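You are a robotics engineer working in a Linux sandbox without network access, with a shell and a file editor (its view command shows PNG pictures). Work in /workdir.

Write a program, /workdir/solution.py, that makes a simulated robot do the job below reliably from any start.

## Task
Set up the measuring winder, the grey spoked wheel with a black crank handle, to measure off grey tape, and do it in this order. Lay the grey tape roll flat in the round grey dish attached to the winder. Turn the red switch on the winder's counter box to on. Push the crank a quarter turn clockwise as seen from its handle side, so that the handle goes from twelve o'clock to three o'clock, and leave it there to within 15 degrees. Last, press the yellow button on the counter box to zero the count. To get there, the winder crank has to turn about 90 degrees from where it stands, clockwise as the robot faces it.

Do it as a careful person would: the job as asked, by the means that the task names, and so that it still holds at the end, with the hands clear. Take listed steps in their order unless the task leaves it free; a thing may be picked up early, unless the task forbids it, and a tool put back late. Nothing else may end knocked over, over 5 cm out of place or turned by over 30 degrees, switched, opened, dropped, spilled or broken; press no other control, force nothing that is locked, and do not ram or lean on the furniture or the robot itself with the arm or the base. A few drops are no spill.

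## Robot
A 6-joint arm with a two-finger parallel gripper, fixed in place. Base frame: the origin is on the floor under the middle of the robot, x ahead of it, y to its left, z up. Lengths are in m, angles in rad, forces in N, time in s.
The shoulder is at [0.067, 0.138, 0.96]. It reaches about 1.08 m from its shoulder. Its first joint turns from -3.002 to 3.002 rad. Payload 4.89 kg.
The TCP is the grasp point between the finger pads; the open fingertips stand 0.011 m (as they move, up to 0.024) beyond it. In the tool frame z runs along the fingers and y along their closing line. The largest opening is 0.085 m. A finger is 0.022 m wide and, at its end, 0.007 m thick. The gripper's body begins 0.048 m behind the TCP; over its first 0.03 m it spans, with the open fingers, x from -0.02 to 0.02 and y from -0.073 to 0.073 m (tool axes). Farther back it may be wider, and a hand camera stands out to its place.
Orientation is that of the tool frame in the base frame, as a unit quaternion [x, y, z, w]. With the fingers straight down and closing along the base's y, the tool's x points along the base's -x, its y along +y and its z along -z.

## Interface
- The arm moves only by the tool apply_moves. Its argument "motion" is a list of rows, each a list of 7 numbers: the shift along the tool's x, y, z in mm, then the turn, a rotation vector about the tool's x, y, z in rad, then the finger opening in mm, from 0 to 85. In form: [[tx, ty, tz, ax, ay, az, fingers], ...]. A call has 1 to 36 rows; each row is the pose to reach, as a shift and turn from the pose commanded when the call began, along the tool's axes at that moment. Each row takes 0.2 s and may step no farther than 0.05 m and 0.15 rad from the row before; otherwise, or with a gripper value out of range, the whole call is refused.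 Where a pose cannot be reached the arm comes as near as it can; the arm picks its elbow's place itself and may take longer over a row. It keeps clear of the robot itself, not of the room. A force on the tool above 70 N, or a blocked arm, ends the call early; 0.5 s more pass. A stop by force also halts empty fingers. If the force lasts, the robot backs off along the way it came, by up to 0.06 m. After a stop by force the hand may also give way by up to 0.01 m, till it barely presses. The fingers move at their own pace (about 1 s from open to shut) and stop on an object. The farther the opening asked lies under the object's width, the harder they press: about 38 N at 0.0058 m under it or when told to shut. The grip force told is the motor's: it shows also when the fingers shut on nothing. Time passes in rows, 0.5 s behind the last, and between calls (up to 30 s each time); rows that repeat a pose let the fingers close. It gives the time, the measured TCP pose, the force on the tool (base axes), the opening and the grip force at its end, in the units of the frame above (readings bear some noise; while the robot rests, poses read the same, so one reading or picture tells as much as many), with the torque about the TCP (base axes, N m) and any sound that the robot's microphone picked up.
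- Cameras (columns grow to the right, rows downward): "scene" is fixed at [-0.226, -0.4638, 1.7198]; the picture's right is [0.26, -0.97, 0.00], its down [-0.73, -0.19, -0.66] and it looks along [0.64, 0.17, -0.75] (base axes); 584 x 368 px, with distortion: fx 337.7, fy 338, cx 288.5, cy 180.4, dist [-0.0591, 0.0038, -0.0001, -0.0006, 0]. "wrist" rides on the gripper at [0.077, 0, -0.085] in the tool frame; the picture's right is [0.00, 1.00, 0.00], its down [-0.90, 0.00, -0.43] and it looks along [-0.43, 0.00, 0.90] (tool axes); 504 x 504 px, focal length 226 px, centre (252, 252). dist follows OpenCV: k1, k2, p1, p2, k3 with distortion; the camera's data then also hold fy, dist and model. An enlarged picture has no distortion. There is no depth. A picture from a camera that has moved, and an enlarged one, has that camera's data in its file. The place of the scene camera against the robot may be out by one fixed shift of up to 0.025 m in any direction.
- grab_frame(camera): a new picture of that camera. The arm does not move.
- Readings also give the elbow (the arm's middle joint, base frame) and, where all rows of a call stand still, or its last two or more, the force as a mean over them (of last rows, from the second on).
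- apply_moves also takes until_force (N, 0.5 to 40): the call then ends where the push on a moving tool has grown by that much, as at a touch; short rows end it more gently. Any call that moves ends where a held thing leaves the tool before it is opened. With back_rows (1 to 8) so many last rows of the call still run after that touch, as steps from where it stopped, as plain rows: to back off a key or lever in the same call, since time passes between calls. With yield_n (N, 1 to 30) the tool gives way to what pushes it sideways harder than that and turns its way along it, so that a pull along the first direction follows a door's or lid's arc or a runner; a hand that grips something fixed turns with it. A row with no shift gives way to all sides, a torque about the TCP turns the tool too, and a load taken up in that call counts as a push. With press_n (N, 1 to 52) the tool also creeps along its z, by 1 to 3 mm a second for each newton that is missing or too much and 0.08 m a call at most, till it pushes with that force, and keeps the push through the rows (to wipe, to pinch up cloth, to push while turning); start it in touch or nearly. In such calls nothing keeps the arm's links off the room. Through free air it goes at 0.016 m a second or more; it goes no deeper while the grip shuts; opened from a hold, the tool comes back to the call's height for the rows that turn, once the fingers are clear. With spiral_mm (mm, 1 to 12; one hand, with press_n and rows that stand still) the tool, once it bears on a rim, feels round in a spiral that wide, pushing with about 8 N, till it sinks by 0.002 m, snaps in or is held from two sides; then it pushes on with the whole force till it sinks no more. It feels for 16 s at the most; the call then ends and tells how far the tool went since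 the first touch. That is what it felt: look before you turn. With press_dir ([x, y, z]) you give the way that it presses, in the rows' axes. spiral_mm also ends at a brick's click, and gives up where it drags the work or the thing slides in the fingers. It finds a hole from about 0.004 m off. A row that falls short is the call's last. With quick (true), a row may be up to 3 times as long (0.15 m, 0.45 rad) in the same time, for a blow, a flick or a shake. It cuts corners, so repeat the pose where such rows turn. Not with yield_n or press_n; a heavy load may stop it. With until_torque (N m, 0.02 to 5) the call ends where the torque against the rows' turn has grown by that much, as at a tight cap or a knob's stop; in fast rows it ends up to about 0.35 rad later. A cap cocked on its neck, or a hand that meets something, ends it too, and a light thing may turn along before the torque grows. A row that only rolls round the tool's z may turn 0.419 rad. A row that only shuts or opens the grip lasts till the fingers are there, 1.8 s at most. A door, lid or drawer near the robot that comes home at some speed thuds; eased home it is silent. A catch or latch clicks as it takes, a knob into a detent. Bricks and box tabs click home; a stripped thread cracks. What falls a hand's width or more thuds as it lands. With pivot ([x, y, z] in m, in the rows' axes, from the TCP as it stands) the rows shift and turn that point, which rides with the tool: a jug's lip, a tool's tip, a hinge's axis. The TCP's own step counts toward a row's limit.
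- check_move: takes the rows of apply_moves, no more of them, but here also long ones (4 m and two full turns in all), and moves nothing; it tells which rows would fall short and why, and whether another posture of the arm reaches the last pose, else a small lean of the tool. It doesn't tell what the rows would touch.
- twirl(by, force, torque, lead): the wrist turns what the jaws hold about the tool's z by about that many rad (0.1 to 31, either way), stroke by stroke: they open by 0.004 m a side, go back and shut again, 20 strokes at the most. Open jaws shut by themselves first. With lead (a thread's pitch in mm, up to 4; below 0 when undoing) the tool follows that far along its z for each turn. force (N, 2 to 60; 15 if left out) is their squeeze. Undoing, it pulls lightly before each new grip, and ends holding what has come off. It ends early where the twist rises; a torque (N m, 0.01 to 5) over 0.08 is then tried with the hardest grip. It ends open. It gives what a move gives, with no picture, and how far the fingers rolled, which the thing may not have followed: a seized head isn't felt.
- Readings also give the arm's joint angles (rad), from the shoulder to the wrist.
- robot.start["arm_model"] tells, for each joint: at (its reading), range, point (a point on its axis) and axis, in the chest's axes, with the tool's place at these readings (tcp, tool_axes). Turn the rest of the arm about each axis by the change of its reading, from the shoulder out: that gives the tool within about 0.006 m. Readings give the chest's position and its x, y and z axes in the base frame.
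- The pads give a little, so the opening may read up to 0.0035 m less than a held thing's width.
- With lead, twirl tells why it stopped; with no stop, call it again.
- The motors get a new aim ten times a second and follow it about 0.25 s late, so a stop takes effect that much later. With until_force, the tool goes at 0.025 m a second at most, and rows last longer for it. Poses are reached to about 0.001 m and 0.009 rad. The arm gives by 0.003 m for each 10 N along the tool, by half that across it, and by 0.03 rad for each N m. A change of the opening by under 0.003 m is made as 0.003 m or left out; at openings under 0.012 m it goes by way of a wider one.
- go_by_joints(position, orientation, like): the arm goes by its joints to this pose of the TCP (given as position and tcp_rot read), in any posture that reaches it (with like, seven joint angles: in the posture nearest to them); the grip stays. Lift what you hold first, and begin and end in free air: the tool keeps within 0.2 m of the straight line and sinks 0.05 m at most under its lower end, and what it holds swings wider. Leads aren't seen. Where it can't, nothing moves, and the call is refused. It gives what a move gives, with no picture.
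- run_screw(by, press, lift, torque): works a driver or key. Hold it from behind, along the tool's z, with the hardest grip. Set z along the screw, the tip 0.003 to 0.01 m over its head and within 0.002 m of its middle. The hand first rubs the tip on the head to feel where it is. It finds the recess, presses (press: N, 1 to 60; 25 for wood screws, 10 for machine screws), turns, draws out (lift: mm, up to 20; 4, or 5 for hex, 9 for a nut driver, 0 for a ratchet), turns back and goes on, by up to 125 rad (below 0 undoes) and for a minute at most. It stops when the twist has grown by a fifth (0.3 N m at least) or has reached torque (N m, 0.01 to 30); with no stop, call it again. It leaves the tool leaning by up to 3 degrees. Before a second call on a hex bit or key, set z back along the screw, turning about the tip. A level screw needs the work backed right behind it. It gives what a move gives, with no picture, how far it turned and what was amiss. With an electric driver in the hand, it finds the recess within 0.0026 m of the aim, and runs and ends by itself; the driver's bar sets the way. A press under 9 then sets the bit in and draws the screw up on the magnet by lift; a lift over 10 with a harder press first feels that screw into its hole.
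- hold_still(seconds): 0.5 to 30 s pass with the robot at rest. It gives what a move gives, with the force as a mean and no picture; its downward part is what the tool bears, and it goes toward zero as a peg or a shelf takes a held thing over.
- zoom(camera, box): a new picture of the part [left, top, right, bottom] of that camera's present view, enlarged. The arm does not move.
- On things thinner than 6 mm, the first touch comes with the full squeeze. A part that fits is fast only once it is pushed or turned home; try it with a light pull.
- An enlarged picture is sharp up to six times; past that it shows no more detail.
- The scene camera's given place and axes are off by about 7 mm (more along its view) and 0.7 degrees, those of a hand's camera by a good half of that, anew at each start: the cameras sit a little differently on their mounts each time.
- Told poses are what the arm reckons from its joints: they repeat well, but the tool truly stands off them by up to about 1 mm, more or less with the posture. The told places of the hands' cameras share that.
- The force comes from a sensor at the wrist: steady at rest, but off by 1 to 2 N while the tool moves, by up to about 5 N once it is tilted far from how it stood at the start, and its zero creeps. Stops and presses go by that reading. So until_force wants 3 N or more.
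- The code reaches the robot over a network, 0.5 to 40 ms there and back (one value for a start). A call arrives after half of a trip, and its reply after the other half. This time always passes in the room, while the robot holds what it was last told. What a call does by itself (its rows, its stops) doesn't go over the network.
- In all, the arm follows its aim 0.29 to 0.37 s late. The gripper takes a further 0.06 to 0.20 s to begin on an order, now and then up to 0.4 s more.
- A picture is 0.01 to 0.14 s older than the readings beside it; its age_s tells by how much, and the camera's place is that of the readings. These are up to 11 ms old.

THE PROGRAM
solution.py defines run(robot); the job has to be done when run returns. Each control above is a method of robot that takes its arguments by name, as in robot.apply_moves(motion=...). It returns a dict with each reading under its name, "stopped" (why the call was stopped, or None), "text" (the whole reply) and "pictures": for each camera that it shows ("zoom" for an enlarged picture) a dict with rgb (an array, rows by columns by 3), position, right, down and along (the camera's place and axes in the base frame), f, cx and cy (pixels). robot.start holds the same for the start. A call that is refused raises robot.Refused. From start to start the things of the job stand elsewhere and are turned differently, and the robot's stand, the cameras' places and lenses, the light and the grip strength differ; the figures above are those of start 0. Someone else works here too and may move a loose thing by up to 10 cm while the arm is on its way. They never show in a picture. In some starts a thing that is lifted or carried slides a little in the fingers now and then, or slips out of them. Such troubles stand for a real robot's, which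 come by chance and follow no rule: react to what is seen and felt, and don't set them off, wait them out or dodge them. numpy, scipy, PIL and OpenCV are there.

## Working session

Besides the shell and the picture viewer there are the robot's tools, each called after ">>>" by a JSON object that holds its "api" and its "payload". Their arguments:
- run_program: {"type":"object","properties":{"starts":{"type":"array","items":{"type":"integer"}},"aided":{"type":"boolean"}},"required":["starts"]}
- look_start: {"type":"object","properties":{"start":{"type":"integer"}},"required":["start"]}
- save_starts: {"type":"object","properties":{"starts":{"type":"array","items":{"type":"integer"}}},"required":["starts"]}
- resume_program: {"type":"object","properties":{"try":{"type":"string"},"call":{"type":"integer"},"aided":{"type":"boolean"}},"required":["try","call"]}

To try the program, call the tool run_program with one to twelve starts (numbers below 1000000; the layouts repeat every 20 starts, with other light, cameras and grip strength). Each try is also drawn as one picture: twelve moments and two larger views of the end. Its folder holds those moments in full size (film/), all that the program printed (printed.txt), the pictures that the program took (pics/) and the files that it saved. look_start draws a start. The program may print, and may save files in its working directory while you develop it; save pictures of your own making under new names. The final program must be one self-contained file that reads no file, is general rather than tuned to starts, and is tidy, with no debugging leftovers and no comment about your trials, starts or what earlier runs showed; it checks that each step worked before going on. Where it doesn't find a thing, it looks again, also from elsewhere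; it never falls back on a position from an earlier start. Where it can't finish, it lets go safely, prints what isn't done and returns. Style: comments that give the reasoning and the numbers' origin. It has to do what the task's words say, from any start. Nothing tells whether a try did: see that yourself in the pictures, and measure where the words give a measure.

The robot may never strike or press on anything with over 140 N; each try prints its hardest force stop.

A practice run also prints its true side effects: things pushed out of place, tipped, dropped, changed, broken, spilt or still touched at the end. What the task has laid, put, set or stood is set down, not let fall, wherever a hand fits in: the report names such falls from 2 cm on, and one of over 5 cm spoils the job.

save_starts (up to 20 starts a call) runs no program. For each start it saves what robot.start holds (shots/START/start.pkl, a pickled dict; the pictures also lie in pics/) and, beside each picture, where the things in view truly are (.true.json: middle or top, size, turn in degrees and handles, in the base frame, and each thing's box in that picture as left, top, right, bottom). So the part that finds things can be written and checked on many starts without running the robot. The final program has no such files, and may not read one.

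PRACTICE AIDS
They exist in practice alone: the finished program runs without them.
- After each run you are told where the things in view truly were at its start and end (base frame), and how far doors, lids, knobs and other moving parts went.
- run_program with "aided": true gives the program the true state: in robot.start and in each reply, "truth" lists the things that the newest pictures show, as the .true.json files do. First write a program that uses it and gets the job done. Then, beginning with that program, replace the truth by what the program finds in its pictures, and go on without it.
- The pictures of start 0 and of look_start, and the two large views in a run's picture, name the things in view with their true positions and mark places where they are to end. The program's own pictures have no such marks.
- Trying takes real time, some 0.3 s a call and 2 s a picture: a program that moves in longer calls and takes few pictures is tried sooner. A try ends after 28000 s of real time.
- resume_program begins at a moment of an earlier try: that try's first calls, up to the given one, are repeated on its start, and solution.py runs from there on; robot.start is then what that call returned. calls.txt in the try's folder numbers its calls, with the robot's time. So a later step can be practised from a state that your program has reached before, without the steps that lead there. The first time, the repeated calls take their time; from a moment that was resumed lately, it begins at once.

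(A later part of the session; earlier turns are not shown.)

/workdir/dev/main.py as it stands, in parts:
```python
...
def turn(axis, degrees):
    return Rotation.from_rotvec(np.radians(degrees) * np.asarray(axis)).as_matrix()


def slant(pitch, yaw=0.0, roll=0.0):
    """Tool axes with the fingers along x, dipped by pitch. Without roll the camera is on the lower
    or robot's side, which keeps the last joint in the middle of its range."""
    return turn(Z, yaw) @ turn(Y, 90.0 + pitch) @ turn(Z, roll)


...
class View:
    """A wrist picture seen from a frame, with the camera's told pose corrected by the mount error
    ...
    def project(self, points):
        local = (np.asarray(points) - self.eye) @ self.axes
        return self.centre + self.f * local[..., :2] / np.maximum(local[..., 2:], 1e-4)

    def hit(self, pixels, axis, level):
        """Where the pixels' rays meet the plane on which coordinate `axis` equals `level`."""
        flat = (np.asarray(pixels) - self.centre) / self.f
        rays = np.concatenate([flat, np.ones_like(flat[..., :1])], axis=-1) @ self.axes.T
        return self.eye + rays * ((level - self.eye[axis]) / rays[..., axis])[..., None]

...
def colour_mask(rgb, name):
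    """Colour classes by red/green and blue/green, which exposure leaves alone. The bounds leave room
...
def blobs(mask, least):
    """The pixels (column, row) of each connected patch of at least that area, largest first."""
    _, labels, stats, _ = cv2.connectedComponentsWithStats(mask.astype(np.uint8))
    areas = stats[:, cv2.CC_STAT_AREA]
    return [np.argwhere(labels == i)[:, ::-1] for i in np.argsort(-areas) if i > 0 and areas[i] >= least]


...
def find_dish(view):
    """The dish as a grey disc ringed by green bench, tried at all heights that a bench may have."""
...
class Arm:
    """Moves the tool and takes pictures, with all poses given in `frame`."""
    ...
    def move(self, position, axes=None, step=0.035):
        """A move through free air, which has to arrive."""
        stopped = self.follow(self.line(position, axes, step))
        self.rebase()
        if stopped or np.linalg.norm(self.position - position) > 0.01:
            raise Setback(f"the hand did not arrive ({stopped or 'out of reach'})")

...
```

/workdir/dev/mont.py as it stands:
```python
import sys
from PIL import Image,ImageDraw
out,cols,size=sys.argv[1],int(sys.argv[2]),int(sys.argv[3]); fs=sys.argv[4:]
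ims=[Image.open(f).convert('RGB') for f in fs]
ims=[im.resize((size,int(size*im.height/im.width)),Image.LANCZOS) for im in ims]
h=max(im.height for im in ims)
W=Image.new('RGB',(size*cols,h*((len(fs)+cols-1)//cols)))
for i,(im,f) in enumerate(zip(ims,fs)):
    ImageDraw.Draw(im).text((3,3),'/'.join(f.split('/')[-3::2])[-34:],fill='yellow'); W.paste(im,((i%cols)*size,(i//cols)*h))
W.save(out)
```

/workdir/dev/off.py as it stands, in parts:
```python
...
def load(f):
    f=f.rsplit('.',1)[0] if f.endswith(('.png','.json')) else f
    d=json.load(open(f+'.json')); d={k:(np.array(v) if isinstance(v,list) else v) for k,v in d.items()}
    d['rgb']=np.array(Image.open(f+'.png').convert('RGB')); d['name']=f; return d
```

```bash
cd /workdir && for s in 5 6 9; do cat runs/013_start$s/log.txt; cat runs/013_start$s/calls.txt | cut -c1-400; done; python3 - <<'EOF'
import pickle, numpy as np
from scipy.spatial.transform import Rotation as R
np.set_printoptions(suppress=True,linewidth=200,precision=3)
for s in range(0,40):
    d=pickle.load(open(f'shots/{s}/start.pkl','rb'))
    print(s,np.array(d['position']),np.array(d['tcp_rot']),np.array(d['joint angles']),np.array(d['chest position']), np.array(d['arm_model']['joints'][0]['point']) if 'joints' in d['arm_model'] else '')
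print(d['arm_model'])
EOF
```

```text
1 apply 0.9 [ 264.4 -284. 1295.1] F [ 0.1 0.2 -0.1] M [-0.02 0.02 -0.02] w 0.0853 0.0 {'out of reach, approached as far as the arm can': "row 1 (row 1: the arm would meet the robot's body; s
2 apply 1.8 [ 264.4 -284. 1295. ] F [ 0.1 0.1 -0.7] M [-0.02 0. -0.01] w 0.0853 0.1 {'out of reach, approached as far as the arm can': "row 1 (row 1: the arm would meet the robot's body; sho
3 apply 2.8 [ 264.4 -284. 1295. ] F [ 0.1 -0.2 -0.3] M [ 0.01 0.01 -0.03] w 0.0853 0.0 {'out of reach, approached as far as the arm can': "row 1 (row 1: the arm would meet the robot's body; 
joints [-1.34 -0.31 0. 1.42 1.12 1.57 -1.34] [-1.34 -0.31 0. 1.42 1.12 1.57 -1.34]
1 0.9 s apply_moves
2 1.8 s apply_moves
3 2.8 s apply_moves
1 apply 1.5 [ 142.8 -455.4 1299.1] F [ 0.1 -0.2 -0.2] M [0.04 0.03 0. ] w 0.0853 0.0 {'out of reach, approached as far as the arm can': "row 4 (row 4: the arm would meet the robot's body; sh
2 apply 2.3 [ 142.8 -455.5 1298.8] F [-0.3 -0.1 -0.2] M [ 0.02 -0.03 0. ] w 0.0853 0.0 {'out of reach, approached as far as the arm can': "row 1 (row 1: the arm would meet the robot's body; 
3 apply 3.2 [ 142.8 -455.5 1298.9] F [-0.1 -0.3 -0.3] M [ 0.05 0. -0.01] w 0.0853 0.0 {'out of reach, approached as far as the arm can': "row 1 (row 1: the arm would meet the robot's body; s
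joints [-1.68 -0.04 0. 1.2 1.16 1.57 -1.69] [-1.68 -0.04 0. 1.2 1.16 1.57 -1.69]
1 1.5 s apply_moves
2 2.3 s apply_moves
3 3.2 s apply_moves
1 apply 0.9 [ 224.9 -316.1 1321.8] F [ 0. 0. -0.5] M [0.01 0. 0. ] w 0.0853 0.0 {'out of reach, approached as far as the arm can': "row 1 (row 1: the arm would meet the robot's body; short b
2 apply 1.8 [ 224.9 -316.1 1321.7] F [ 0. 0.2 -0.8] M [-0.02 0. 0. ] w 0.0853 0.0 {'out of reach, approached as far as the arm can': "row 1 (row 1: the arm would meet the robot's body; short
3 apply 2.7 [ 224.9 -316.1 1321.7] F [-0.1 0.1 -0.7] M [-0.02 -0.01 0. ] w 0.0853 0.0 {'out of reach, approached as far as the arm can': "row 1 (row 1: the arm would meet the robot's body; s
joints [-1.48 -0.26 0. 1.32 1.06 1.57 -1.48] [-1.48 -0.26 0. 1.32 1.06 1.57 -1.48]
1 0.9 s apply_moves
2 1.8 s apply_moves
3 2.7 s apply_moves
0 [0.461 0.114 1.277] [0. 1. 0. 0.] [-0.051 -0.169  0.     1.374  1.204  1.571 -0.051] [-0.    0.    0.96] 
1 [ 0.213 -0.385  1.245] [0. 1. 0. 0.] [-1.52  -0.199  0.     1.484  1.283  1.571 -1.52 ] [0.   0.   0.96] 
2 [ 0.316 -0.353  1.319] [0. 1. 0. 0.] [-1.255 -0.082  0.     1.185  1.103  1.571 -1.255] [-0.   -0.    0.96] 
3 [ 0.316 -0.314  1.221] [0. 1. 0. 0.] [-1.223 -0.236  0.     1.576  1.34   1.571 -1.223] [ 0.   -0.    0.96] 
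4 [ 0.505 -0.243  1.233] [ 0.     1.    -0.001  0.001] [-0.766  0.017  0.     1.323  1.34   1.571 -0.766] [ 0.   -0.    0.96] 
5 [ 0.264 -0.284  1.278] [0. 1. 0. 0.] [-1.34  -0.325  0.     1.482  1.157  1.571 -1.34 ] [-0.    0.    0.96] 
6 [ 0.143 -0.456  1.2  ] [0.    1.    0.001 0.   ] [-1.686 -0.103  0.     1.522  1.417  1.571 -1.686] [-0.    0.    0.96] 
7 [ 0.125 -0.526  1.2  ] [ 0.     1.    -0.001  0.   ] [-1.703  0.058  0.     1.365  1.424  1.571 -1.705] [ 0.   -0.    0.96] 
8 [ 0.41  -0.238  1.257] [ 0.001  1.     0.    -0.001] [-0.918 -0.168  0.     1.428  1.258  1.573 -0.916] [-0.    0.    0.96] 
9 [ 0.225 -0.316  1.311] [ 0.001  1.    -0.001  0.   ] [-1.477 -0.276  0.     1.358  1.084  1.571 -1.475] [-0.   -0.    0.96] 
10 [ 0.198 -0.431  1.297] [0. 1. 0. 0.] [-1.562 -0.066  0.     1.23   1.166  1.571 -1.562] [-0.   -0.    0.96] 
11 [ 0.467 -0.082  1.224] [ 0.     1.    -0.001  0.001] [-0.527 -0.209  0.     1.548  1.34   1.571 -0.529] [-0.    0.    0.96] 
12 [ 0.353 -0.317  1.299] [0. 1. 0. 0.] [-1.141 -0.113  0.     1.267  1.154  1.571 -1.14 ] [0.   0.   0.96] 
13 [ 0.371 -0.113  1.318] [0. 1. 0. 0.] [-0.764 -0.326  0.     1.368  1.044  1.571 -0.764] [-0.   -0.    0.96] 
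14 [0.375 0.1   1.316] [-0.001  1.     0.     0.   ] [-0.112 -0.33   0.     1.377  1.047  1.571 -0.112] [0.   0.   0.96] 
15 [ 0.348 -0.323  1.289] [ 0.     1.    -0.001  0.   ] [-1.157 -0.122  0.     1.302  1.182  1.571 -1.157] [0.   0.   0.96] 
16 [ 0.485 -0.023  1.257] [0. 1. 0. 0.] [-0.375 -0.164  0.     1.424  1.26   1.571 -0.375] [0.   0.   0.96] 
17 [ 0.307 -0.237  1.329] [ 0.     1.     0.001 -0.001] [-1.168 -0.286  0.     1.312  1.026  1.571 -1.168] [-0.   -0.    0.96] 
18 [ 0.235 -0.412  1.244] [0. 1. 0. 0.] [-1.473 -0.12   0.     1.421  1.302  1.571 -1.475] [ 0.   -0.    0.96] 
19 [ 0.371 -0.113  1.302] [-0.001  1.     0.    -0.001] [-0.764 -0.344  0.     1.428  1.082  1.573 -0.766] [-0.    0.    0.96] 
20 [ 0.275 -0.386  1.26 ] [ 0.     1.    -0.001  0.001] [-1.37  -0.122  0.     1.381  1.26   1.571 -1.37 ] [-0.    0.    0.96] 
21 [0.383 0.068 1.325] [-0.002  1.     0.     0.   ] [-0.211 -0.321  0.     1.347  1.026  1.571 -0.215] [-0.    0.    0.96] 
22 [ 0.46  -0.017  1.266] [0. 1. 0. 0.] [-0.384 -0.218  0.     1.442  1.223  1.571 -0.384] [0.   0.   0.96] 
23 [ 0.245 -0.301  1.29 ] [ 0.001  1.    -0.001  0.   ] [-1.41  -0.307  0.     1.436  1.131  1.571 -1.408] [ 0.   -0.    0.96] 
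24 [ 0.455 -0.131  1.271] [ 0.     1.     0.    -0.003] [-0.646 -0.171  0.     1.391  1.215  1.574 -0.646] [0.   0.   0.96] 
25 [0.473 0.035 1.258] [0.    1.    0.    0.002] [-0.244 -0.192  0.     1.445  1.257  1.571 -0.244] [ 0.   -0.    0.96] 
26 [0.384 0.06  1.287] [0.001 1.    0.    0.   ] [-0.236 -0.365  0.     1.48   1.115  1.571 -0.236] [ 0.   -0.    0.96] 
27 [ 0.47  -0.064  1.284] [0.001 1.    0.    0.   ] [-0.482 -0.166  0.     1.353  1.185  1.571 -0.482] [ 0.   -0.    0.96] 
28 [ 0.459 -0.021  1.268] [0. 1. 0. 0.] [-0.394 -0.216  0.     1.436  1.22   1.571 -0.396] [-0.    0.    0.96] 
29 [ 0.427 -0.232  1.256] [-0.001  1.     0.     0.   ] [-0.878 -0.143  0.     1.41   1.265  1.571 -0.88 ] [ 0.   -0.    0.96] 
30 [ 0.064 -0.47   1.199] [0.001 1.    0.    0.002] [-1.854 -0.087  0.     1.51   1.421  1.567 -1.852] [0.   0.   0.96] 
31 [ 0.439 -0.18   1.246] [ 0.     1.    -0.001  0.002] [-0.768 -0.188  0.     1.475  1.292  1.571 -0.768] [-0.    0.    0.96] 
32 [ 0.146 -0.451  1.199] [0.001 1.    0.    0.001] [-1.681 -0.115  0.     1.532  1.417  1.569 -1.679] [0.   0.   0.96] 
33 [ 0.094 -0.465  1.2  ] [0. 1. 0. 0.] [-1.789 -0.096  0.     1.517  1.421  1.571 -1.789] [0.   0.   0.96] 
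34 [ 0.243 -0.428  1.225] [ 0.     1.    -0.001  0.   ] [-1.459 -0.089  0.     1.443  1.356  1.571 -1.459] [0.   0.   0.96] 
35 [ 0.14  -0.518  1.2  ] [0. 1. 0. 0.] [-1.676  0.045  0.     1.379  1.424  1.571 -1.676] [0.   0.   0.96] 
36 [ 0.109 -0.469  1.2  ] [ 0.     1.     0.    -0.001] [-1.752 -0.082  0.     1.503  1.419  1.573 -1.754] [-0.   -0.    0.96] 
37 [ 0.176 -0.516  1.2  ] [0. 1. 0. 0.] [-1.606  0.058  0.     1.367  1.424  1.571 -1.606] [0.   0.   0.96] 
38 [ 0.432 -0.219  1.241] [ 0.     1.    -0.001  0.   ] [-0.846 -0.161  0.     1.463  1.304  1.573 -0.846] [-0.    0.    0.96] 
39 [0.468 0.074 1.271] [ 0.     1.    -0.001  0.001] [-0.148 -0.18   0.     1.398  1.222  1.571 -0.148] [-0.    0.    0.96] 
{'at': [-0.14888, -0.17925, 0.0, 1.39871, 1.22191, 1.57167, -0.14835], 'range': [[-2.96706, 2.96706], [-1.65806, 1.95477], [0.0, 0.0], [0.03491, 2.86234], [-1.15192, 4.76475], [-2.96706, 2.96706], [-3.05433, 3.05433]], 'point': [[0.06, 0.0, 0.0], [0.0805, 0.1365, 0.0], [0.0805, 0.1365, 0.0], [-0.0139, 0.0182, 0.4182], [0.3501, -0.0365, 0.5531], [0.369, 0.0891, 0.5531], [0.4681, 0.0742, 0.4533]], 'axis': [[0.0, 0.0, 1.0], [0.1484, 0.9889, 0.0], [0.0, 0.0, 0.0], [0.1484, 0.9889, 0.0], [-0.1484, -0.9889, 0.0], [-0.9889, 0.1484, -0.0023], [0.0021, -0.0012, -1.0]], 'slides': [False, False, False, False, False, False, False], 'tcp': [0.4684, 0.074, 0.3112], 'tool_axes': [[-1.0, 0.0006, -0.0021], [0.0006, 1.0, -0.0012], [0.0021, -0.0012, -1.0]]}
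```

```bash
cd /workdir && cat runs/013_start1/log.txt | cut -c1-150 | sed -n 1,140p
```

```text
1 apply 1.2 [ 213.6 -384.2 1340. ] F [ 0.4 0.2 -0.7] M [-0.02 0.05 -0.01] w 0.0853 0.0
2 apply 3.7 [ 290.5 -406.6 1340. ] F [-0.6 1.2 -0.4] M [-0.18 -0.11 0.02] w 0.0853 0.1
3 hold_ 4.7 [ 290.3 -406.6 1340.1] F [-0.7 0.9 -0.4] M [-0.13 -0.12 0.02] w 0.0853 0.0
>> find_winder None
5 apply 6.2 [ 242. -427.9 1340.3] F [ 0.5 1. -0.1] M [-0.11 0.05 -0.02] w 0.0853 0.1 {'out of reach, approached as far as the arm can': "row 2 (row 2:
6 apply 7.0 [ 242. -427.9 1340.3] F [0.4 1.3 0.2] M [-0.15 0.04 -0.02] w 0.0853 0.0
7 apply 8.1 [ 290.9 -407.2 1340. ] F [-0.4 1.4 0.1] M [-0.18 -0.07 0.01] w 0.0853 0.0
8 hold_ 9.1 [ 290.7 -407.2 1339.9] F [-0.5 0.8 -0.1] M [-0.12 -0.09 0.01] w 0.0853 0.0
>> fit_winder (([ 0.5801, -0.5475, 0.8007, -45.3792]), ([-0. , -0. , -0. , -0.0002, -0.0001, -0.0001]), 0.45)
>> find_winder [ 0.5801 -0.5475 0.8007 -45.3792]
10 apply 12.5 [-199.5 257.2 539.3] F [-1.3 0.1 -0.4] M [ 0.02 -0.2 0.03] w 0.0853 0.1
11 apply 14.6 [-200.9 257.1 299.7] F [-1.2 0.2 0.3] M [-0.02 -0.15 0.01] w 0.0853 0.1
12 apply 16.2 [-84.8 256.6 200.4] F [-1.9 0.1 -0.7] M [ 0.03 -0.3 0.02] w 0.0853 0.1
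13 hold_ 17.2 [-85.2 256.8 200.4] F [-1.9 0.3 -0.6] M [-0.02 -0.29 0. ] w 0.0853 0.1
>> find_pointer -35.0
>> fit_winder (([ 0.5786, -0.547 , 0.7954, -45.0624]), ([-0., -0., -0., 0., -0., -0.]), 0.0)
15 apply 18.5 [-30. 257.2 146.1] F [-1.3 0.4 -0.3] M [-0.04 -0.21 0.01] w 0.0853 0.0
16 hold_ 19.5 [-30.3 257.2 145.8] F [-1.6 0.4 -0.5] M [-0.03 -0.24 0.01] w 0.0853 0.2
>> find_pointer -35.0
>> fit_winder (([ 0.5786, -0.5484, 0.7958, -45.1071]), ([ 0. , 0.0007, 0.0007, -0.0016, -0.0037, -0.0006]), 0.46)
18 apply 21.8 [-62.9 237.1 138.8] F [-1.7 -0. -0.7] M [ 0.05 -0.26 0.05] w 0.0853 0.0
19 hold_ 22.9 [-63. 237.2 138.7] F [-2. -0. -0.8] M [ 0.03 -0.3 0.04] w 0.0853 0.1
>> find_pointer -35.0
>> fit_winder (([ 0.5785, -0.5509, 0.7978, -45.1546]), ([-0.0018, 0.003 , 0.0008, -0.003 , -0.0036, -0.0001]), 0.39)
21 apply 24.4 [-55.1 269.3 140. ] F [-1.5 0.8 0.2] M [-0.06 -0.19 0.03] w 0.0853 0.1
22 hold_ 25.4 [-54.9 269.1 140. ] F [-1.8 1. -0.1] M [-0.08 -0.23 0.01] w 0.0853 0.1
>> find_pointer -35.0
>> fit_winder (([ 0.5781, -0.5501, 0.7987, -45.2232]), ([-0.0015, 0.0031, -0.0001, -0.004 , -0.0037, 0.0006]), 0.46)
24 apply 26.9 [-78.8 258.6 131.9] F [-2.8 -0.1 -0.8] M [ 0.07 -0.35 0.06] w 0.0853 0.1
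25 hold_ 27.9 [-78.6 258.5 132. ] F [-3. -0.3 -0.6] M [ 0.09 -0.34 0.06] w 0.0853 0.1
>> find_pointer -35.0
>> fit_winder (([ 0.5782, -0.5503, 0.7986, -45.2 ]), ([-0.0015, 0.0031, 0. , -0.0039, -0.0039, 0.0004]), 0.51)
27 apply 29.6 [-55.7 248.1 139. ] F [-2.4 -1.1 -1. ] M [ 0.19 -0.35 0.03] w 0.0853 0.0
28 hold_ 30.6 [-55.7 248.7 139.4] F [-2. -0.9 -1. ] M [ 0.18 -0.3 0.04] w 0.0853 0.0
>> find_pointer -35.0
>> fit_winder (([ 0.5779, -0.5501, 0.7986, -45.2371]), ([-0.0018, 0.0031, -0. , -0.0034, -0.0032, 0.0011]), 0.47)
30 apply 32.1 [-63.4 278.2 136. ] F [-2.1 -0.1 -0.4] M [ 0.07 -0.28 0.04] w 0.0853 0.1
31 hold_ 33.2 [-63.3 278.1 136.2] F [-2. -0.3 -0.8] M [ 0.06 -0.3 0.05] w 0.0853 0.1
>> find_pointer -35.0
>> fit_winder (([ 0.5778, -0.5501, 0.7988, -45.2593]), ([-0.0017, 0.0034, -0.0001, -0.0032, -0.004 , 0.0014]), 0.7)
33 apply 34.3 [-79.2 278.7 161. ] F [-2.3 -0. -1.3] M [ 0.04 -0.37 0.03] w 0.0853 0.1
34 apply 35.7 [-200.8 277.6 160.8] F [-2.1 0.1 -0.4] M [ 0.05 -0.26 0.03] w 0.0853 0.0
35 apply 37.2 [-199.9 277.6 300.2] F [-2.1 0.1 -0.8] M [ 0.04 -0.32 0.02] w 0.0853 0.0
36 apply 41.0 [-197.5 -265.1 299.7] F [ 0.4 0.1 -0.2] M [-0.04 0.06 -0.01] w 0.0853 0.0
37 hold_ 42.0 [-197.4 -264.8 299.5] F [0.6 0.6 0. ] M [-0.08 0.09 0. ] w 0.0853 0.1
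>> find_roll (([-0.2218, -0.1424, -0. ]), ([ 0.3206, -0.4928, 0.7988]))
39 apply 46.2 [-263.2 -142.2 300. ] F [0.2 0.2 0.1] M [-0.03 0.03 0.01] w 0.0853 0.0
40 apply 47.5 [-262.8 -142.4 200.5] F [0.4 0.2 0.2] M [-0.04 0.04 0. ] w 0.0853 0.0
41 apply 48.5 [-262.9 -142.2 164.7] F [0.1 0.6 0. ] M [-0.09 0.05 0. ] w 0.0853 0.0
42 hold_ 49.5 [-262.9 -142.1 165. ] F [ 0.1 0.3 -0.1] M [-0.05 0.04 0. ] w 0.0853 0.1
>> find_roll (([-0.223 , -0.1432, -0. ]), ([ 0.3191, -0.4926, 0.7988]))
44 apply 50.8 [-264.5 -143.4 105.1] F [ 0. -0.1 0.2] M [ 0.02 -0.01 0.01] w 0.0853 0.0
45 apply 51.6 [-264.5 -143.4 105.2] F [0.1 0.3 0. ] M [-0.04 0.01 -0.01] w 0.0853 0.1
46 hold_ 52.6 [-264.7 -143.4 105.1] F [ 0.2 -0.1 0.2] M [0.03 0.03 0. ] w 0.0853 0.1
>> find_roll (([-0.2228, -0.143 , -0. ]), ([ 0.3194, -0.4926, 0.7988]))
48 apply 54.3 [-264.7 -143.4 105.1] F [0.2 0.1 0.1] M [-0.01 0.04 0. ] w 0.0503 0.0
49 apply 55.1 [-263.5 -142.9 94.7] F [0.3 0.3 0.4] M [-0.05 0.02 0. ] w 0.0503 0.1
50 apply 58.4 [-264. -143.4 44.8] F [0.4 0.4 0.2] M [-0.05 0.05 0. ] w 0.0503 0.1
51 apply 59.8 [-264. -143.4 44.9] F [-0. 0.3 0.6] M [-0.1 0.06 0.01] w 0.0184 29.0
52 apply 61.0 [-264.3 -143.3 83.2] F [ 0.4 0.3 -1.4] M [-0.04 0.07 -0.02] w 0.0184 29.0
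53 apply 63.5 [-263.7 -265.2 82.5] F [-0.1 0.3 -0.8] M [-0.04 -0. 0.01] w 0.0184 28.9
54 apply 67.9 [ 18.5 -263.3 83.8] F [-0.4 0.4 -1.1] M [-0.05 -0.04 -0.02] w 0.0184 28.7
55 apply 72.6 [ 19.2 -264. 49.7] F [0.4 0. 0.1] M [0.01 0.05 0. ] w 0.0184 29.1 {'stopped': "stopped in row 21: the force on the tool changed by as mu
56 apply 74.0 [ 19.2 -264. 49.6] F [0.4 0.1 0.2] M [-0.01 0.06 0. ] w 0.0503 0.1
57 apply 75.9 [ 18.9 -263.6 160.2] F [ 0.3 0. -0.5] M [-0.01 0.02 -0.01] w 0.0503 0.1
58 apply 77.3 [ 18.8 -263.6 160.1] F [ 0.1 0.1 -0.4] M [-0.01 -0.01 -0.02] w 0.0853 0.1
59 hold_ 78.3 [ 18.8 -263.6 160.1] F [-0. 0.1 -0.4] M [-0.01 -0. -0.02] w 0.0853 0.1
>> find_roll (([ 0.057 , -0.2664, 0.01 ]), ([ 0.4287, -0.7781, 0.8088]))
61 apply 79.5 [ 19.3 -263.5 189.9] F [ 0.3 0.1 -0.3] M [-0.01 0.04 -0.02] w 0.0853 0.1
62 apply 81.6 [-200.3 -264.4 190.6] F [ 0.4 0.2 -0.2] M [-0.01 0.04 0. ] w 0.0853 0.0
63 apply 83.0 [-200.5 -264.4 300.2] F [ 0.1 0.1 -0.6] M [ 0.01 0.02 -0.03] w 0.0853 0.1
64 apply 86.8 [-201.5 258. 298.4] F [-2.1 0.1 -0.4] M [ 0.03 -0.3 0.03] w 0.0853 0.1
65 apply 88.6 [-73.3 258.4 133.9] F [-2.9 -0.1 -0.7] M [ 0.05 -0.36 0.06] w 0.0853 0.1
66 hold_ 89.7 [-73.5 258.3 133.7] F [-3.2 -0.1 -0.3] M [ 0.06 -0.35 0.07] w 0.0853 0.0
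>> find_pointer -35.0
>> read_display (False, False)
68 apply 91.5 [-82.3 229.5 84.8] F [-2.3 2.1 0.8] M [-0.1 -0.13 -0.01] w 0.0303 0.0
69 apply 92.4 [-81.5 228.4 84.6] F [-2.3 2.5 1. ] M [-0.13 -0.11 -0.05] w 0.0303 0.0
70 apply 95.0 [-55.4 212. 59. ] F [-2.3 2.3 1.2] M [-0.09 -0.09 -0.02] w 0.0303 0.1
71 apply 96.5 [-55.4 211.3 59.4] F [-3.1 -0.3 2.6] M [-0.18 -0.38 0.15] w 0.0099 28.8
72 apply 101.9 [-55.6 198.8 59.2] F [-2.7 -3.2 0.5] M [-0.18 -0.23 0.32] w 0.0099 28.8 {'heard': 'click'}
73 apply 103.1 [-55.7 198.8 58.4] F [-3.8 -2.7 -1.7] M [ 0.41 -0.46 0.04] w 0.0299 0.0
74 apply 104.8 [-81.8 180.4 83.1] F [-3.2 -2.8 -2.1] M [ 0.45 -0.44 0.05] w 0.0299 0.0
75 apply 106.6 [-73.3 259.8 133.6] F [-3.1 -0.3 -0.7] M [ 0.08 -0.4 0.06] w 0.0853 0.0
76 hold_ 107.6 [-73.4 259.3 133.6] F [-2.9 -0.9 -0.4] M [ 0.14 -0.35 0.12] w 0.0853 0.1
>> find_pointer 32.3
>> read_display (True, False)
78 apply 108.7 [-93.8 259.2 154.8] F [-2.6 -0.2 -0.7] M [ 0.08 -0.33 0.07] w 0.0853 0.1
79 apply 110.2 [-200. 259.5 155.1] F [-2.6 -0.4 -0.7] M [ 0.09 -0.33 0.08] w 0.0853 0.1
80 apply 111.8 [-199.6 259.8 300.8] F [-3.1 -0.4 -1. ] M [ 0.11 -0.4 0.08] w 0.0853 0.0
81 apply 114.0 [-199.9 -0.2 300.8] F [-3.2 0.3 -0.6] M [ 0.02 -0.32 0. ] w 0.0853 0.0
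82 apply 115.3 [-171.4 1.9 318.5] F [-4.3 -0.4 -1. ] M [ 0.1 -0.38 0.08] w 0.0853 0.1
83 hold_ 116.3 [-171.4 1.7 318.5] F [-4.4 -0.4 -1. ] M [ 0.1 -0.38 0.09] w 0.0853 0.1
>> find_handle 0.4121927414023223
85 apply 117.6 [-144.4 -1.3 290.7] F [-5.2 -0.6 0.1] M [ 0.11 -0.07 0.13] w 0.0337 0.1
86 apply 118.6 [-130.2 -0.2 290.3] F [-5.8 -1.4 -0.4] M [ 0.08 -0.04 0.19] w 0.0337 0.1
87 apply 119.5 [-130.2 -0.3 289.5] F [-5.9 -1. 0. ] M [0.08 0.03 0.17] w 0.0337 0.1
88 apply 122.5 [-84.3 -0.7 290.2] F [-5.6 -0.9 -0.2] M [0.08 0. 0.16] w 0.0337 0.1
89 apply 129.6 [-83.8 -69.7 219.2] F [-2.1 0.3 11.4] M [0.07 0. 0.2 ] w 0.0357 5.1
90 apply 130.6 [-83.8 -69.3 212.9] F [-4.7 0.3 11.3] M [0.06 0.12 0.2 ] w 0.0357 5.6
91 apply 131.8 [-82.7 -70.2 216.5] F [-5.6 -1.4 -0.2] M [0.09 0.01 0.19] w 0.0337 0.1
92 apply 133.3 [-82.7 -70.2 216.4] F [-5.4 -1.4 -0.4] M [ 0.08 -0.01 0.22] w 0.0707 0.1
93 apply 135.3 [-144.3 -70.1 216.8] F [-4.9 -0.7 -0.5] M [ 0.11 -0.16 0.13] w 0.0707 0.1
94 apply 138.8 [-170.4 -68.5 249.8] F [-4.2 -0.9 -0.1] M [ 0.14 -0.27 0.15] w 0.0853 0.2
95 hold_ 139.8 [-170.6 -68.6 250.1] F [-4.2 -0.2 -0.6] M [ 0.09 -0.3 0.06] w 0.0853 0.0
>> find_handle 90.40634623330904
97 apply 140.9 [-198.1 -68.9 261.4] F [-3.7 -0.2 0. ] M [ 0.11 -0.2 0.08] w 0.0853 0.0
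98 apply 141.7 [-199.4 -68.2 262.6] F [-4. -0.7 -0.8] M [ 0.12 -0.32 0.11] w 0.0853 0.0
99 apply 142.8 [-199.6 -69.1 299.7] F [-4.7 -0.7 -0.7] M [ 0.11 -0.34 0.1 ] w 0.0853 0.0
100 apply 145.5 [-201.7 258.2 300.1] F [-1.5 -0.2 -0.8] M [ 0.06 -0.25 0.05] w 0.0853 0.0
101 apply 147.6 [-201.7 258.1 300.2] F [-1.7 -0.3 -0.9] M [ 0.08 -0.28 0.05] w 0.0 22.1
102 apply 149.8 [-83.1 311.5 61.1] F [-3.3 0.1 -0.2] M [ 0.05 -0.37 0.04] w 0.0 22.0
103 apply 150.7 [-63.6 309.2 41.7] F [-2.7 -0.2 -0.7] M [ 0.07 -0.36 0.06] w 0.0 22.2
104 apply 151.5 [-63.2 310.4 41.6] F [-2.9 0.1 -0.7] M [ 0.05 -0.36 0.06] w 0.0 21.9
105 apply 153.5 [-49.8 310.2 41.2] F [-6.2 0.3 -0.3] M [ 0.07 -0.37 0.05] w 0.0 19.2 {'heard': 'click'}
106 apply 154.6 [-49.5 310.2 41.3] F [-13.9 0.1 0.7] M [ 0.04 -0.33 0.03] w 0.0 19.3
107 apply 156.0 [-84.5 310.2 41.4] F [-2.4 -0.2 -0.7] M [ 0.09 -0.32 0.06] w 0.0 21.7
108 apply 157.1 [-105. 309.1 101.1] F [-2.6 -0.4 -1. ] M [ 0.11 -0.36 0.05] w 0.0 21.9
109 apply 158.2 [-73.6 259.5 133.7] F [-2.8 -0. -0.6] M [ 0.06 -0.34 0.04] w 0.0711 0.0
110 hold_ 159.2 [-74. 259.6 133.6] F [-3.1 -0. -0.9] M [ 0.07 -0.39 0.04] w 0.0853 0.1
>> find_pointer 33.0
>> read_display (True, True)
112 apply 160.3 [-94.3 259.5 155.3] F [-2.8 -0.2 -0.8] M [ 0.08 -0.36 0.05] w 0.0853 0.2
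113 apply 161.8 [-199.7 260. 155.4] F [-2.6 -0.2 -0.2] M [ 0.08 -0.29 0.05] w 0.0853 0.1
114 apply 163.4 [-200. 260. 300.2] F [-2.7 -0.2 -0.8] M [ 0.07 -0.35 0.05] w 0.0853 0.1
joints [-1.55 -0.17 0. 0.73 1.04 0.98 -2.33] [-0.46 0.94 0. 2.41 4.37 2.24 1.74]
```

```bash
cd /workdir && python3 - <<'EOF'
import pickle, numpy as np
np.set_printoptions(suppress=True,linewidth=200,precision=3)
for s in range(0,30):
    d=pickle.load(open(f'shots/{s}/start.pkl','rb')); c=d['pictures']['scene']
    print(s,np.array(d['position']),np.array(c['position']),np.array(c['along']),np.array(d['elbow']))
EOF
python3 dev/mont.py /tmp/m.png 2 600 runs/013_start5/film/00_0s.png runs/013_start6/film/00_0s.png runs/013_start1/pics/00[4-9]_wrist.png runs/013_start1/pics/01[0-2]_wrist.png; ls runs/013_start1/pics runs/013_start5/film; cat dev/off.py
```

```text
0 [0.461 0.114 1.277] [-0.226 -0.464  1.72 ] [ 0.636  0.17  -0.753] [-0.011  0.011  1.379]
1 [ 0.213 -0.385  1.245] [0.574 0.097 1.721] [-0.177 -0.55  -0.816] [0.063 0.084 1.377]
2 [ 0.316 -0.353  1.319] [-0.239 -0.681  1.496] [ 0.765  0.341 -0.546] [0.056 0.035 1.384]
3 [ 0.316 -0.314  1.221] [0.6   0.2   1.574] [-0.183 -0.726 -0.663] [0.033 0.096 1.373]
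4 [ 0.505 -0.243  1.233] [0.05  0.52  2.101] [ 0.297 -0.445 -0.845] [0.07  0.    1.385]
5 [ 0.264 -0.284  1.278] [0.56  0.158 1.711] [-0.252 -0.527 -0.811] [0.036 0.134 1.363]
6 [ 0.143 -0.456  1.2  ] [-0.128 -0.686  1.735] [ 0.597  0.209 -0.775] [0.072 0.043 1.383]
7 [ 0.125 -0.526  1.2  ] [0.693 0.191 2.058] [-0.254 -0.464 -0.849] [ 0.064 -0.025  1.384]
8 [ 0.41  -0.238  1.257] [-0.138 -0.94   1.522] [ 0.557  0.589 -0.585] [0.022 0.061 1.379]
9 [ 0.225 -0.316  1.311] [-0.372 -0.709  1.567] [ 0.722  0.305 -0.621] [0.056 0.116 1.369]
10 [ 0.198 -0.431  1.297] [-0.348 -0.54   1.592] [ 0.704  0.144 -0.695] [0.067 0.028 1.384]
11 [ 0.467 -0.082  1.224] [ 0.011 -0.648  1.762] [ 0.464  0.319 -0.827] [-0.013  0.051  1.376]
12 [ 0.353 -0.317  1.299] [0.525 0.295 1.667] [-0.173 -0.684 -0.708] [0.046 0.047 1.382]
13 [ 0.371 -0.113  1.318] [0.68  0.268 1.534] [-0.253 -0.736 -0.628] [-0.033  0.099  1.363]
14 [0.375 0.1   1.316] [0.786 0.341 1.583] [-0.44  -0.604 -0.665] [-0.076  0.022  1.362]
15 [ 0.348 -0.323  1.289] [-0.136 -0.798  1.694] [ 0.484  0.479 -0.732] [0.046 0.05  1.382]
16 [ 0.485 -0.023  1.257] [-0.086 -0.687  1.724] [ 0.494  0.394 -0.775] [-0.002  0.032  1.379]
17 [ 0.307 -0.237  1.329] [-0.219 -0.737  1.637] [ 0.599  0.43  -0.676] [0.019 0.113 1.368]
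18 [ 0.235 -0.412  1.244] [0.624 0.088 1.753] [-0.306 -0.437 -0.846] [0.062 0.051 1.382]
19 [ 0.371 -0.113  1.302] [-0.062 -0.587  1.796] [ 0.512  0.256 -0.82 ] [-0.039  0.104  1.36 ]
20 [ 0.275 -0.386  1.26 ] [0.898 0.533 1.766] [-0.418 -0.657 -0.627] [0.056 0.052 1.382]
21 [0.383 0.068 1.325] [-0.887 -0.723  2.155] [ 0.746  0.211 -0.631] [-0.07   0.035  1.363]
22 [ 0.46  -0.017  1.266] [-0.186 -0.706  1.555] [ 0.7    0.369 -0.612] [-0.022  0.041  1.375]
23 [ 0.245 -0.301  1.29 ] [-0.076 -0.814  1.64 ] [ 0.583  0.406 -0.704] [0.046 0.128 1.365]
24 [ 0.455 -0.131  1.271] [0.127 0.956 1.715] [ 0.34  -0.749 -0.569] [0.006 0.049 1.379]
25 [0.473 0.035 1.258] [-0.237 -0.474  1.775] [ 0.571  0.118 -0.812] [-0.017  0.026  1.377]
26 [0.384 0.06  1.287] [0.566 0.144 1.818] [-0.129 -0.546 -0.828] [-0.086  0.042  1.357]
27 [ 0.47  -0.064  1.284] [-0.263 -0.976  1.956] [ 0.522  0.406 -0.75 ] [0.001 0.039 1.379]
28 [ 0.459 -0.021  1.268] [-0.247 -0.518  1.656] [ 0.698  0.165 -0.697] [-0.021  0.042  1.375]
29 [ 0.427 -0.232  1.256] [-0.461 -0.494  1.512] [ 0.817  0.131 -0.562] [0.026 0.051 1.381]
runs/013_start1/pics:
000_scene.json
000_scene.png
000_wrist.json
000_wrist.png
004_wrist.json
004_wrist.png
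010_wrist.json
010_wrist.png
016_zoom.json
016_zoom.png
020_zoom.json
020_zoom.png
023_zoom.json
023_zoom.png
027_zoom.json
027_zoom.png
030_zoom.json
030_zoom.png
034_zoom.json
034_zoom.png
037_zoom.json
037_zoom.png
045_wrist.json
045_wrist.png
051_wrist.json
051_wrist.png
056_wrist.json
056_wrist.png
073_wrist.json
073_wrist.png
081_zoom.json
081_zoom.png
094_zoom.json
094_zoom.png
102_wrist.json
102_wrist.png
117_wrist.json
117_wrist.png
134_zoom.json
134_zoom.png

runs/013_start5/film:
00_0s.png
01_0s.png
02_0s.png
03_0s.png
04_0s.png
05_0s.png
06_3s.png
07_3s.png
08_3s.png
09_3s.png
10_3s.png
11_3s.png
import json,glob,numpy as np,cv2
from PIL import Image
from scipy.spatial.transform import Rotation as Ro
from scipy.optimize import least_squares
np.set_printoptions(precision=4,suppress=True,linewidth=200)
def load(f):
    f=f.rsplit('.',1)[0] if f.endswith(('.png','.json')) else f
    d=json.load(open(f+'.json')); d={k:(np.array(v) if isinstance(v,list) else v) for k,v in d.items()}
    d['rgb']=np.array(Image.open(f+'.png').convert('RGB')); d['name']=f; return d
```

View /workdir/runs/013_start6/film.png

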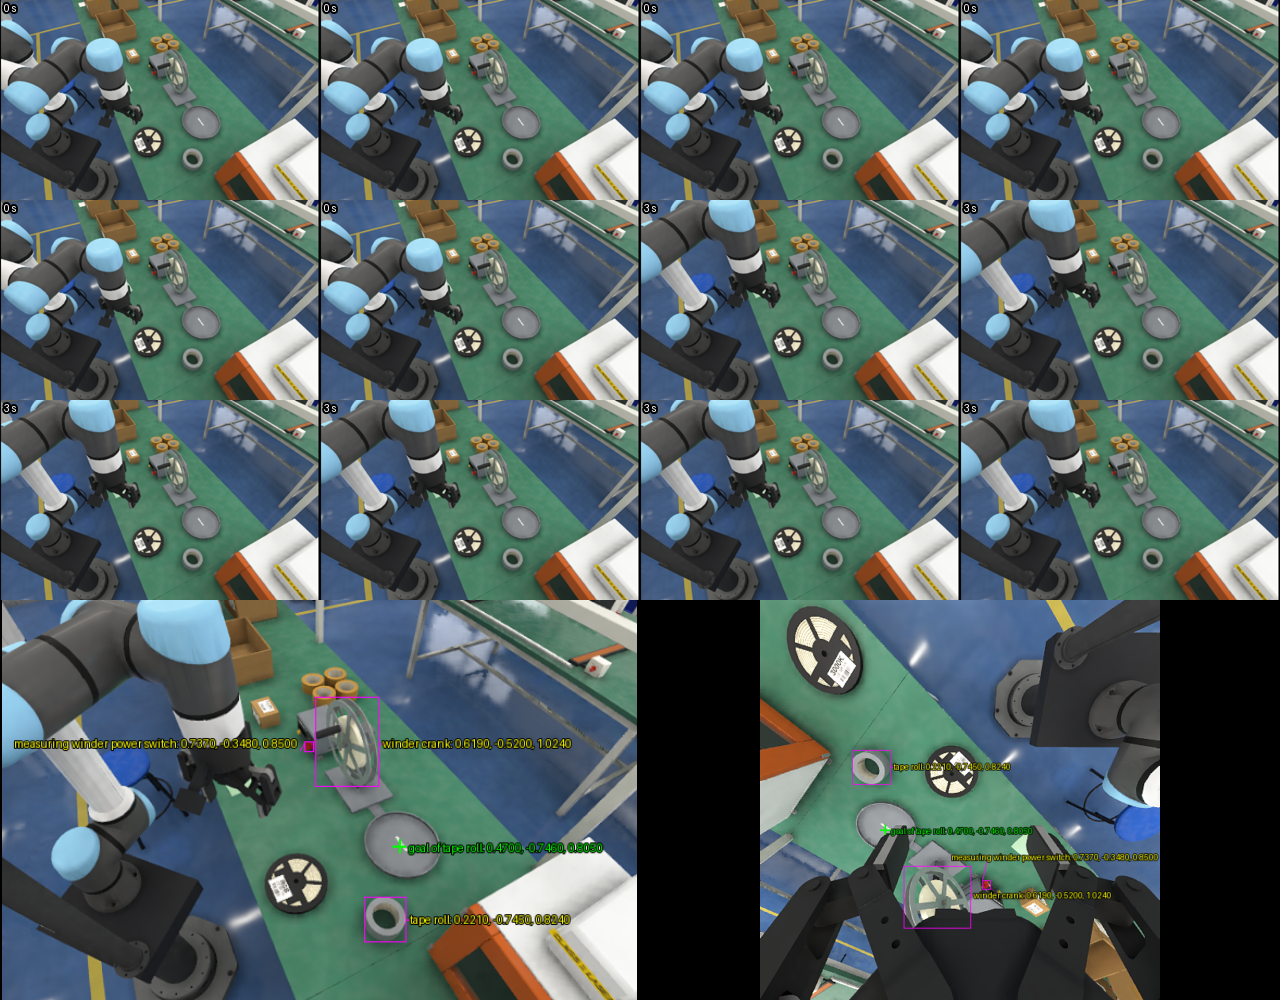

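```bash
cd /workdir && python3 dev/mont.py /tmp/m.png 2 700 shots/21/pics/000_scene.png shots/24/pics/000_scene.png shots/20/pics/000_scene.png shots/7/pics/000_scene.png shots/4/pics/000_scene.png shots/27/pics/000_scene.png; cat dev/mont.py
```

```text
import sys
from PIL import Image,ImageDraw
out,cols,size=sys.argv[1],int(sys.argv[2]),int(sys.argv[3]); fs=sys.argv[4:]
ims=[Image.open(f).convert('RGB') for f in fs]
ims=[im.resize((size,int(size*im.height/im.width)),Image.LANCZOS) for im in ims]
h=max(im.height for im in ims)
W=Image.new('RGB',(size*cols,h*((len(fs)+cols-1)//cols)))
for i,(im,f) in enumerate(zip(ims,fs)):
    ImageDraw.Draw(im).text((3,3),'/'.join(f.split('/')[-3::2])[-34:],fill='yellow'); W.paste(im,((i%cols)*size,(i//cols)*h))
W.save(out)
```

View /tmp/m.png

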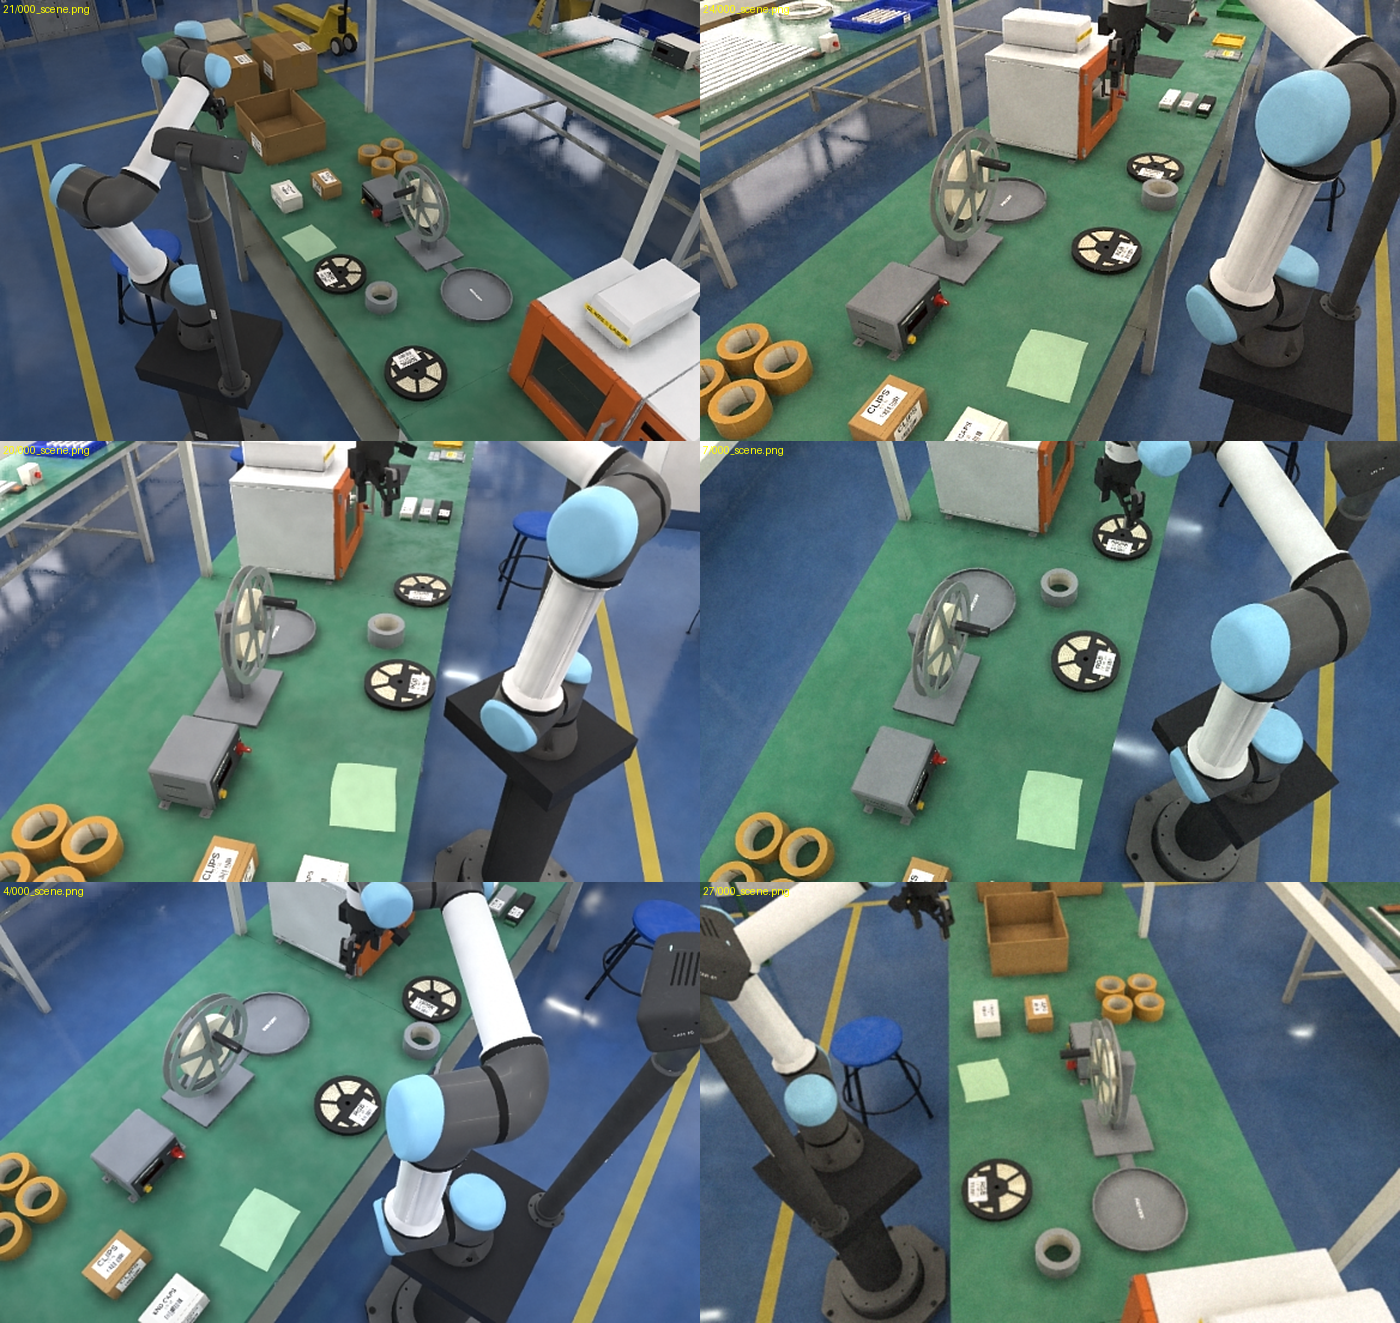

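```bash
cd /workdir && cat dev/main.py > solution.py && cat >> solution.py <<'EOF'

def run(robot):
    arm=Arm(robot)
    arm.move([0.45,-0.2,1.2],slant(90,-25))
    def chk(p,a):
        s,sa=arm.aim
        r=robot.check_move(motion=[[*(1000*(np.array(p)-s)@sa).tolist(),*Rotation.from_matrix(sa.T@a).as_rotvec().tolist(),85]])
        return r
    print(chk([0.14,-0.455,1.34],slant(90,0)))
    print(chk([0.5,0,1.34],slant(90,0)))
    out=[]
    for z in (1.1,1.2,1.28,1.34):
      for rad in (0.40,0.5,0.6):
        row=''
        for b in range(-110,-29,10):
            t=chk(turn(Z,b)@[rad,0,z],slant(85,-45))['text']
            out.append(t)
            row+=' B ' if 'body' in t else (' x ' if 'short' in t and 'no row' not in t else ' . ')
        print(z,rad,row)
    open('out.txt','w').write('\n'.join(out))
    raise SystemExit('probe only')
EOF
cat > /tmp/t.py <<'EOF'
import sys; sys.path.insert(0,'/workdir/dev')
from off import *
import main as M
for f in ('004','010'):
    p=load(f'/workdir/runs/013_start1/pics/{f}_wrist'); v=M.View(p,M.BASE,np.zeros(6))
    print(f,M.find_dish(v))
    for name in ('red','yellow'):
        print(name,[(len(b),b.mean(0).round(1), v.hit(b.mean(0),2,0.84).round(3)) for b in M.blobs(M.colour_mask(v.rgb,name),1) if len(b)<400][:12])
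    print(v.project(np.array([[0.701,-0.383,0.85],[0.781,-0.314,0.83]])))
EOF
python3 /tmp/t.py; python3 dev/mont.py /tmp/m.png 2 700 runs/013_start1/pics/004_wrist.png runs/013_start1/pics/010_wrist.png
```

```text
004 [ 0.0441 -0.7294  0.645 ]
red [(120, array([378.7, 208.7]), array([ 0.712, -0.381,  0.84 ])), (32, array([  2. , 260.2]), array([-0.148, -1.243,  0.84 ])), (3, array([  1., 281.]), array([-0.151, -1.374,  0.84 ])), (2, array([ 88.5, 244. ]), array([ 0.075, -0.996,  0.84 ])), (1, array([ 81., 245.]), array([ 0.057, -1.014,  0.84 ])), (1, array([ 69., 247.]), array([ 0.027, -1.046,  0.84 ])), (1, array([ 92., 244.]), array([ 0.084, -0.99 ,  0.84 ])), (1, array([  9., 269.]), array([-0.128, -1.28 ,  0.84 ])), (1, array([  6., 278.]), array([-0.136, -1.343,  0.84 ])), (1, array([ 79., 295.]), array([ 0.097, -1.295,  0.84 ])), (1, array([ 10., 296.]), array([-0.122, -1.461,  0.84 ])), (1, array([ 74., 301.]), array([ 0.087, -1.349,  0.84 ]))]
yellow [(358, array([484.9, 235.7]), array([ 1.061, -0.246,  0.84 ])), (213, array([427.8, 266.2]), array([ 1.048, -0.417,  0.84 ])), (165, array([ 15.9, 347. ]), array([-0.09 , -1.948,  0.84 ])), (102, array([457.8, 267.9]), array([ 1.141, -0.36 ,  0.84 ])), (33, array([485.6, 261.8]), array([ 1.187, -0.291,  0.84 ])), (32, array([465. , 253.7]), array([ 1.091, -0.315,  0.84 ])), (27, array([414.9, 200. ]), array([ 0.768, -0.307,  0.84 ])), (20, array([464.8, 260.6]), array([ 1.123, -0.33 ,  0.84 ])), (4, array([453.5, 260. ]), array([ 1.09 , -0.351,  0.84 ])), (2, array([474.5, 261. ]), array([ 1.152, -0.312,  0.84 ])), (1, array([469., 257.]), array([ 1.117, -0.314,  0.84 ]))]
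[[377.2788 209.0148]
 [412.9877 202.4828]]
010 [ 0.4298 -0.7677  0.82  ]
red [(121, array([378.7, 209.5]), array([ 0.712, -0.381,  0.84 ])), (26, array([  2.4, 262.3]), array([-0.149, -1.241,  0.84 ])), (2, array([  8.5, 266. ]), array([-0.131, -1.25 ,  0.84 ])), (2, array([ 78.5, 296.5]), array([ 0.093, -1.291,  0.84 ])), (2, array([ 76.5, 301. ]), array([ 0.092, -1.327,  0.84 ])), (2, array([  8.5, 279. ]), array([-0.13 , -1.328,  0.84 ])), (1, array([ 67., 250.]), array([ 0.021, -1.054,  0.84 ])), (1, array([  6., 279.]), array([-0.138, -1.334,  0.84 ])), (1, array([  4., 278.]), array([-0.144, -1.331,  0.84 ])), (1, array([  4., 265.]), array([-0.144, -1.253,  0.84 ])), (1, array([  3., 285.]), array([-0.146, -1.38 ,  0.84 ])), (1, array([ 25., 297.]), array([-0.076, -1.416,  0.84 ]))]
yellow [(392, array([482.9, 238.1]), array([ 1.063, -0.254,  0.84 ])), (206, array([428.3, 267.7]), array([ 1.052, -0.419,  0.84 ])), (167, array([ 16. , 349.7]), array([-0.09 , -1.946,  0.84 ])), (91, array([458.5, 269.5]), array([ 1.147, -0.362,  0.84 ])), (50, array([485.3, 261.9]), array([ 1.183, -0.292,  0.84 ])), (31, array([414.8, 200.7]), array([ 0.769, -0.307,  0.84 ])), (6, array([467. , 260.8]), array([ 1.127, -0.326,  0.84 ])), (3, array([460.3, 263. ]), array([ 1.119, -0.344,  0.84 ])), (3, array([480., 258.]), array([ 1.148, -0.295,  0.84 ])), (3, array([463.7, 260.7]), array([ 1.117, -0.332,  0.84 ])), (1, array([469., 258.]), array([ 1.118, -0.316,  0.84 ])), (1, array([483., 256.]), array([ 1.147, -0.285,  0.84 ]))]
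[[377.1578 209.8509]
 [412.8052 203.1699]]
```

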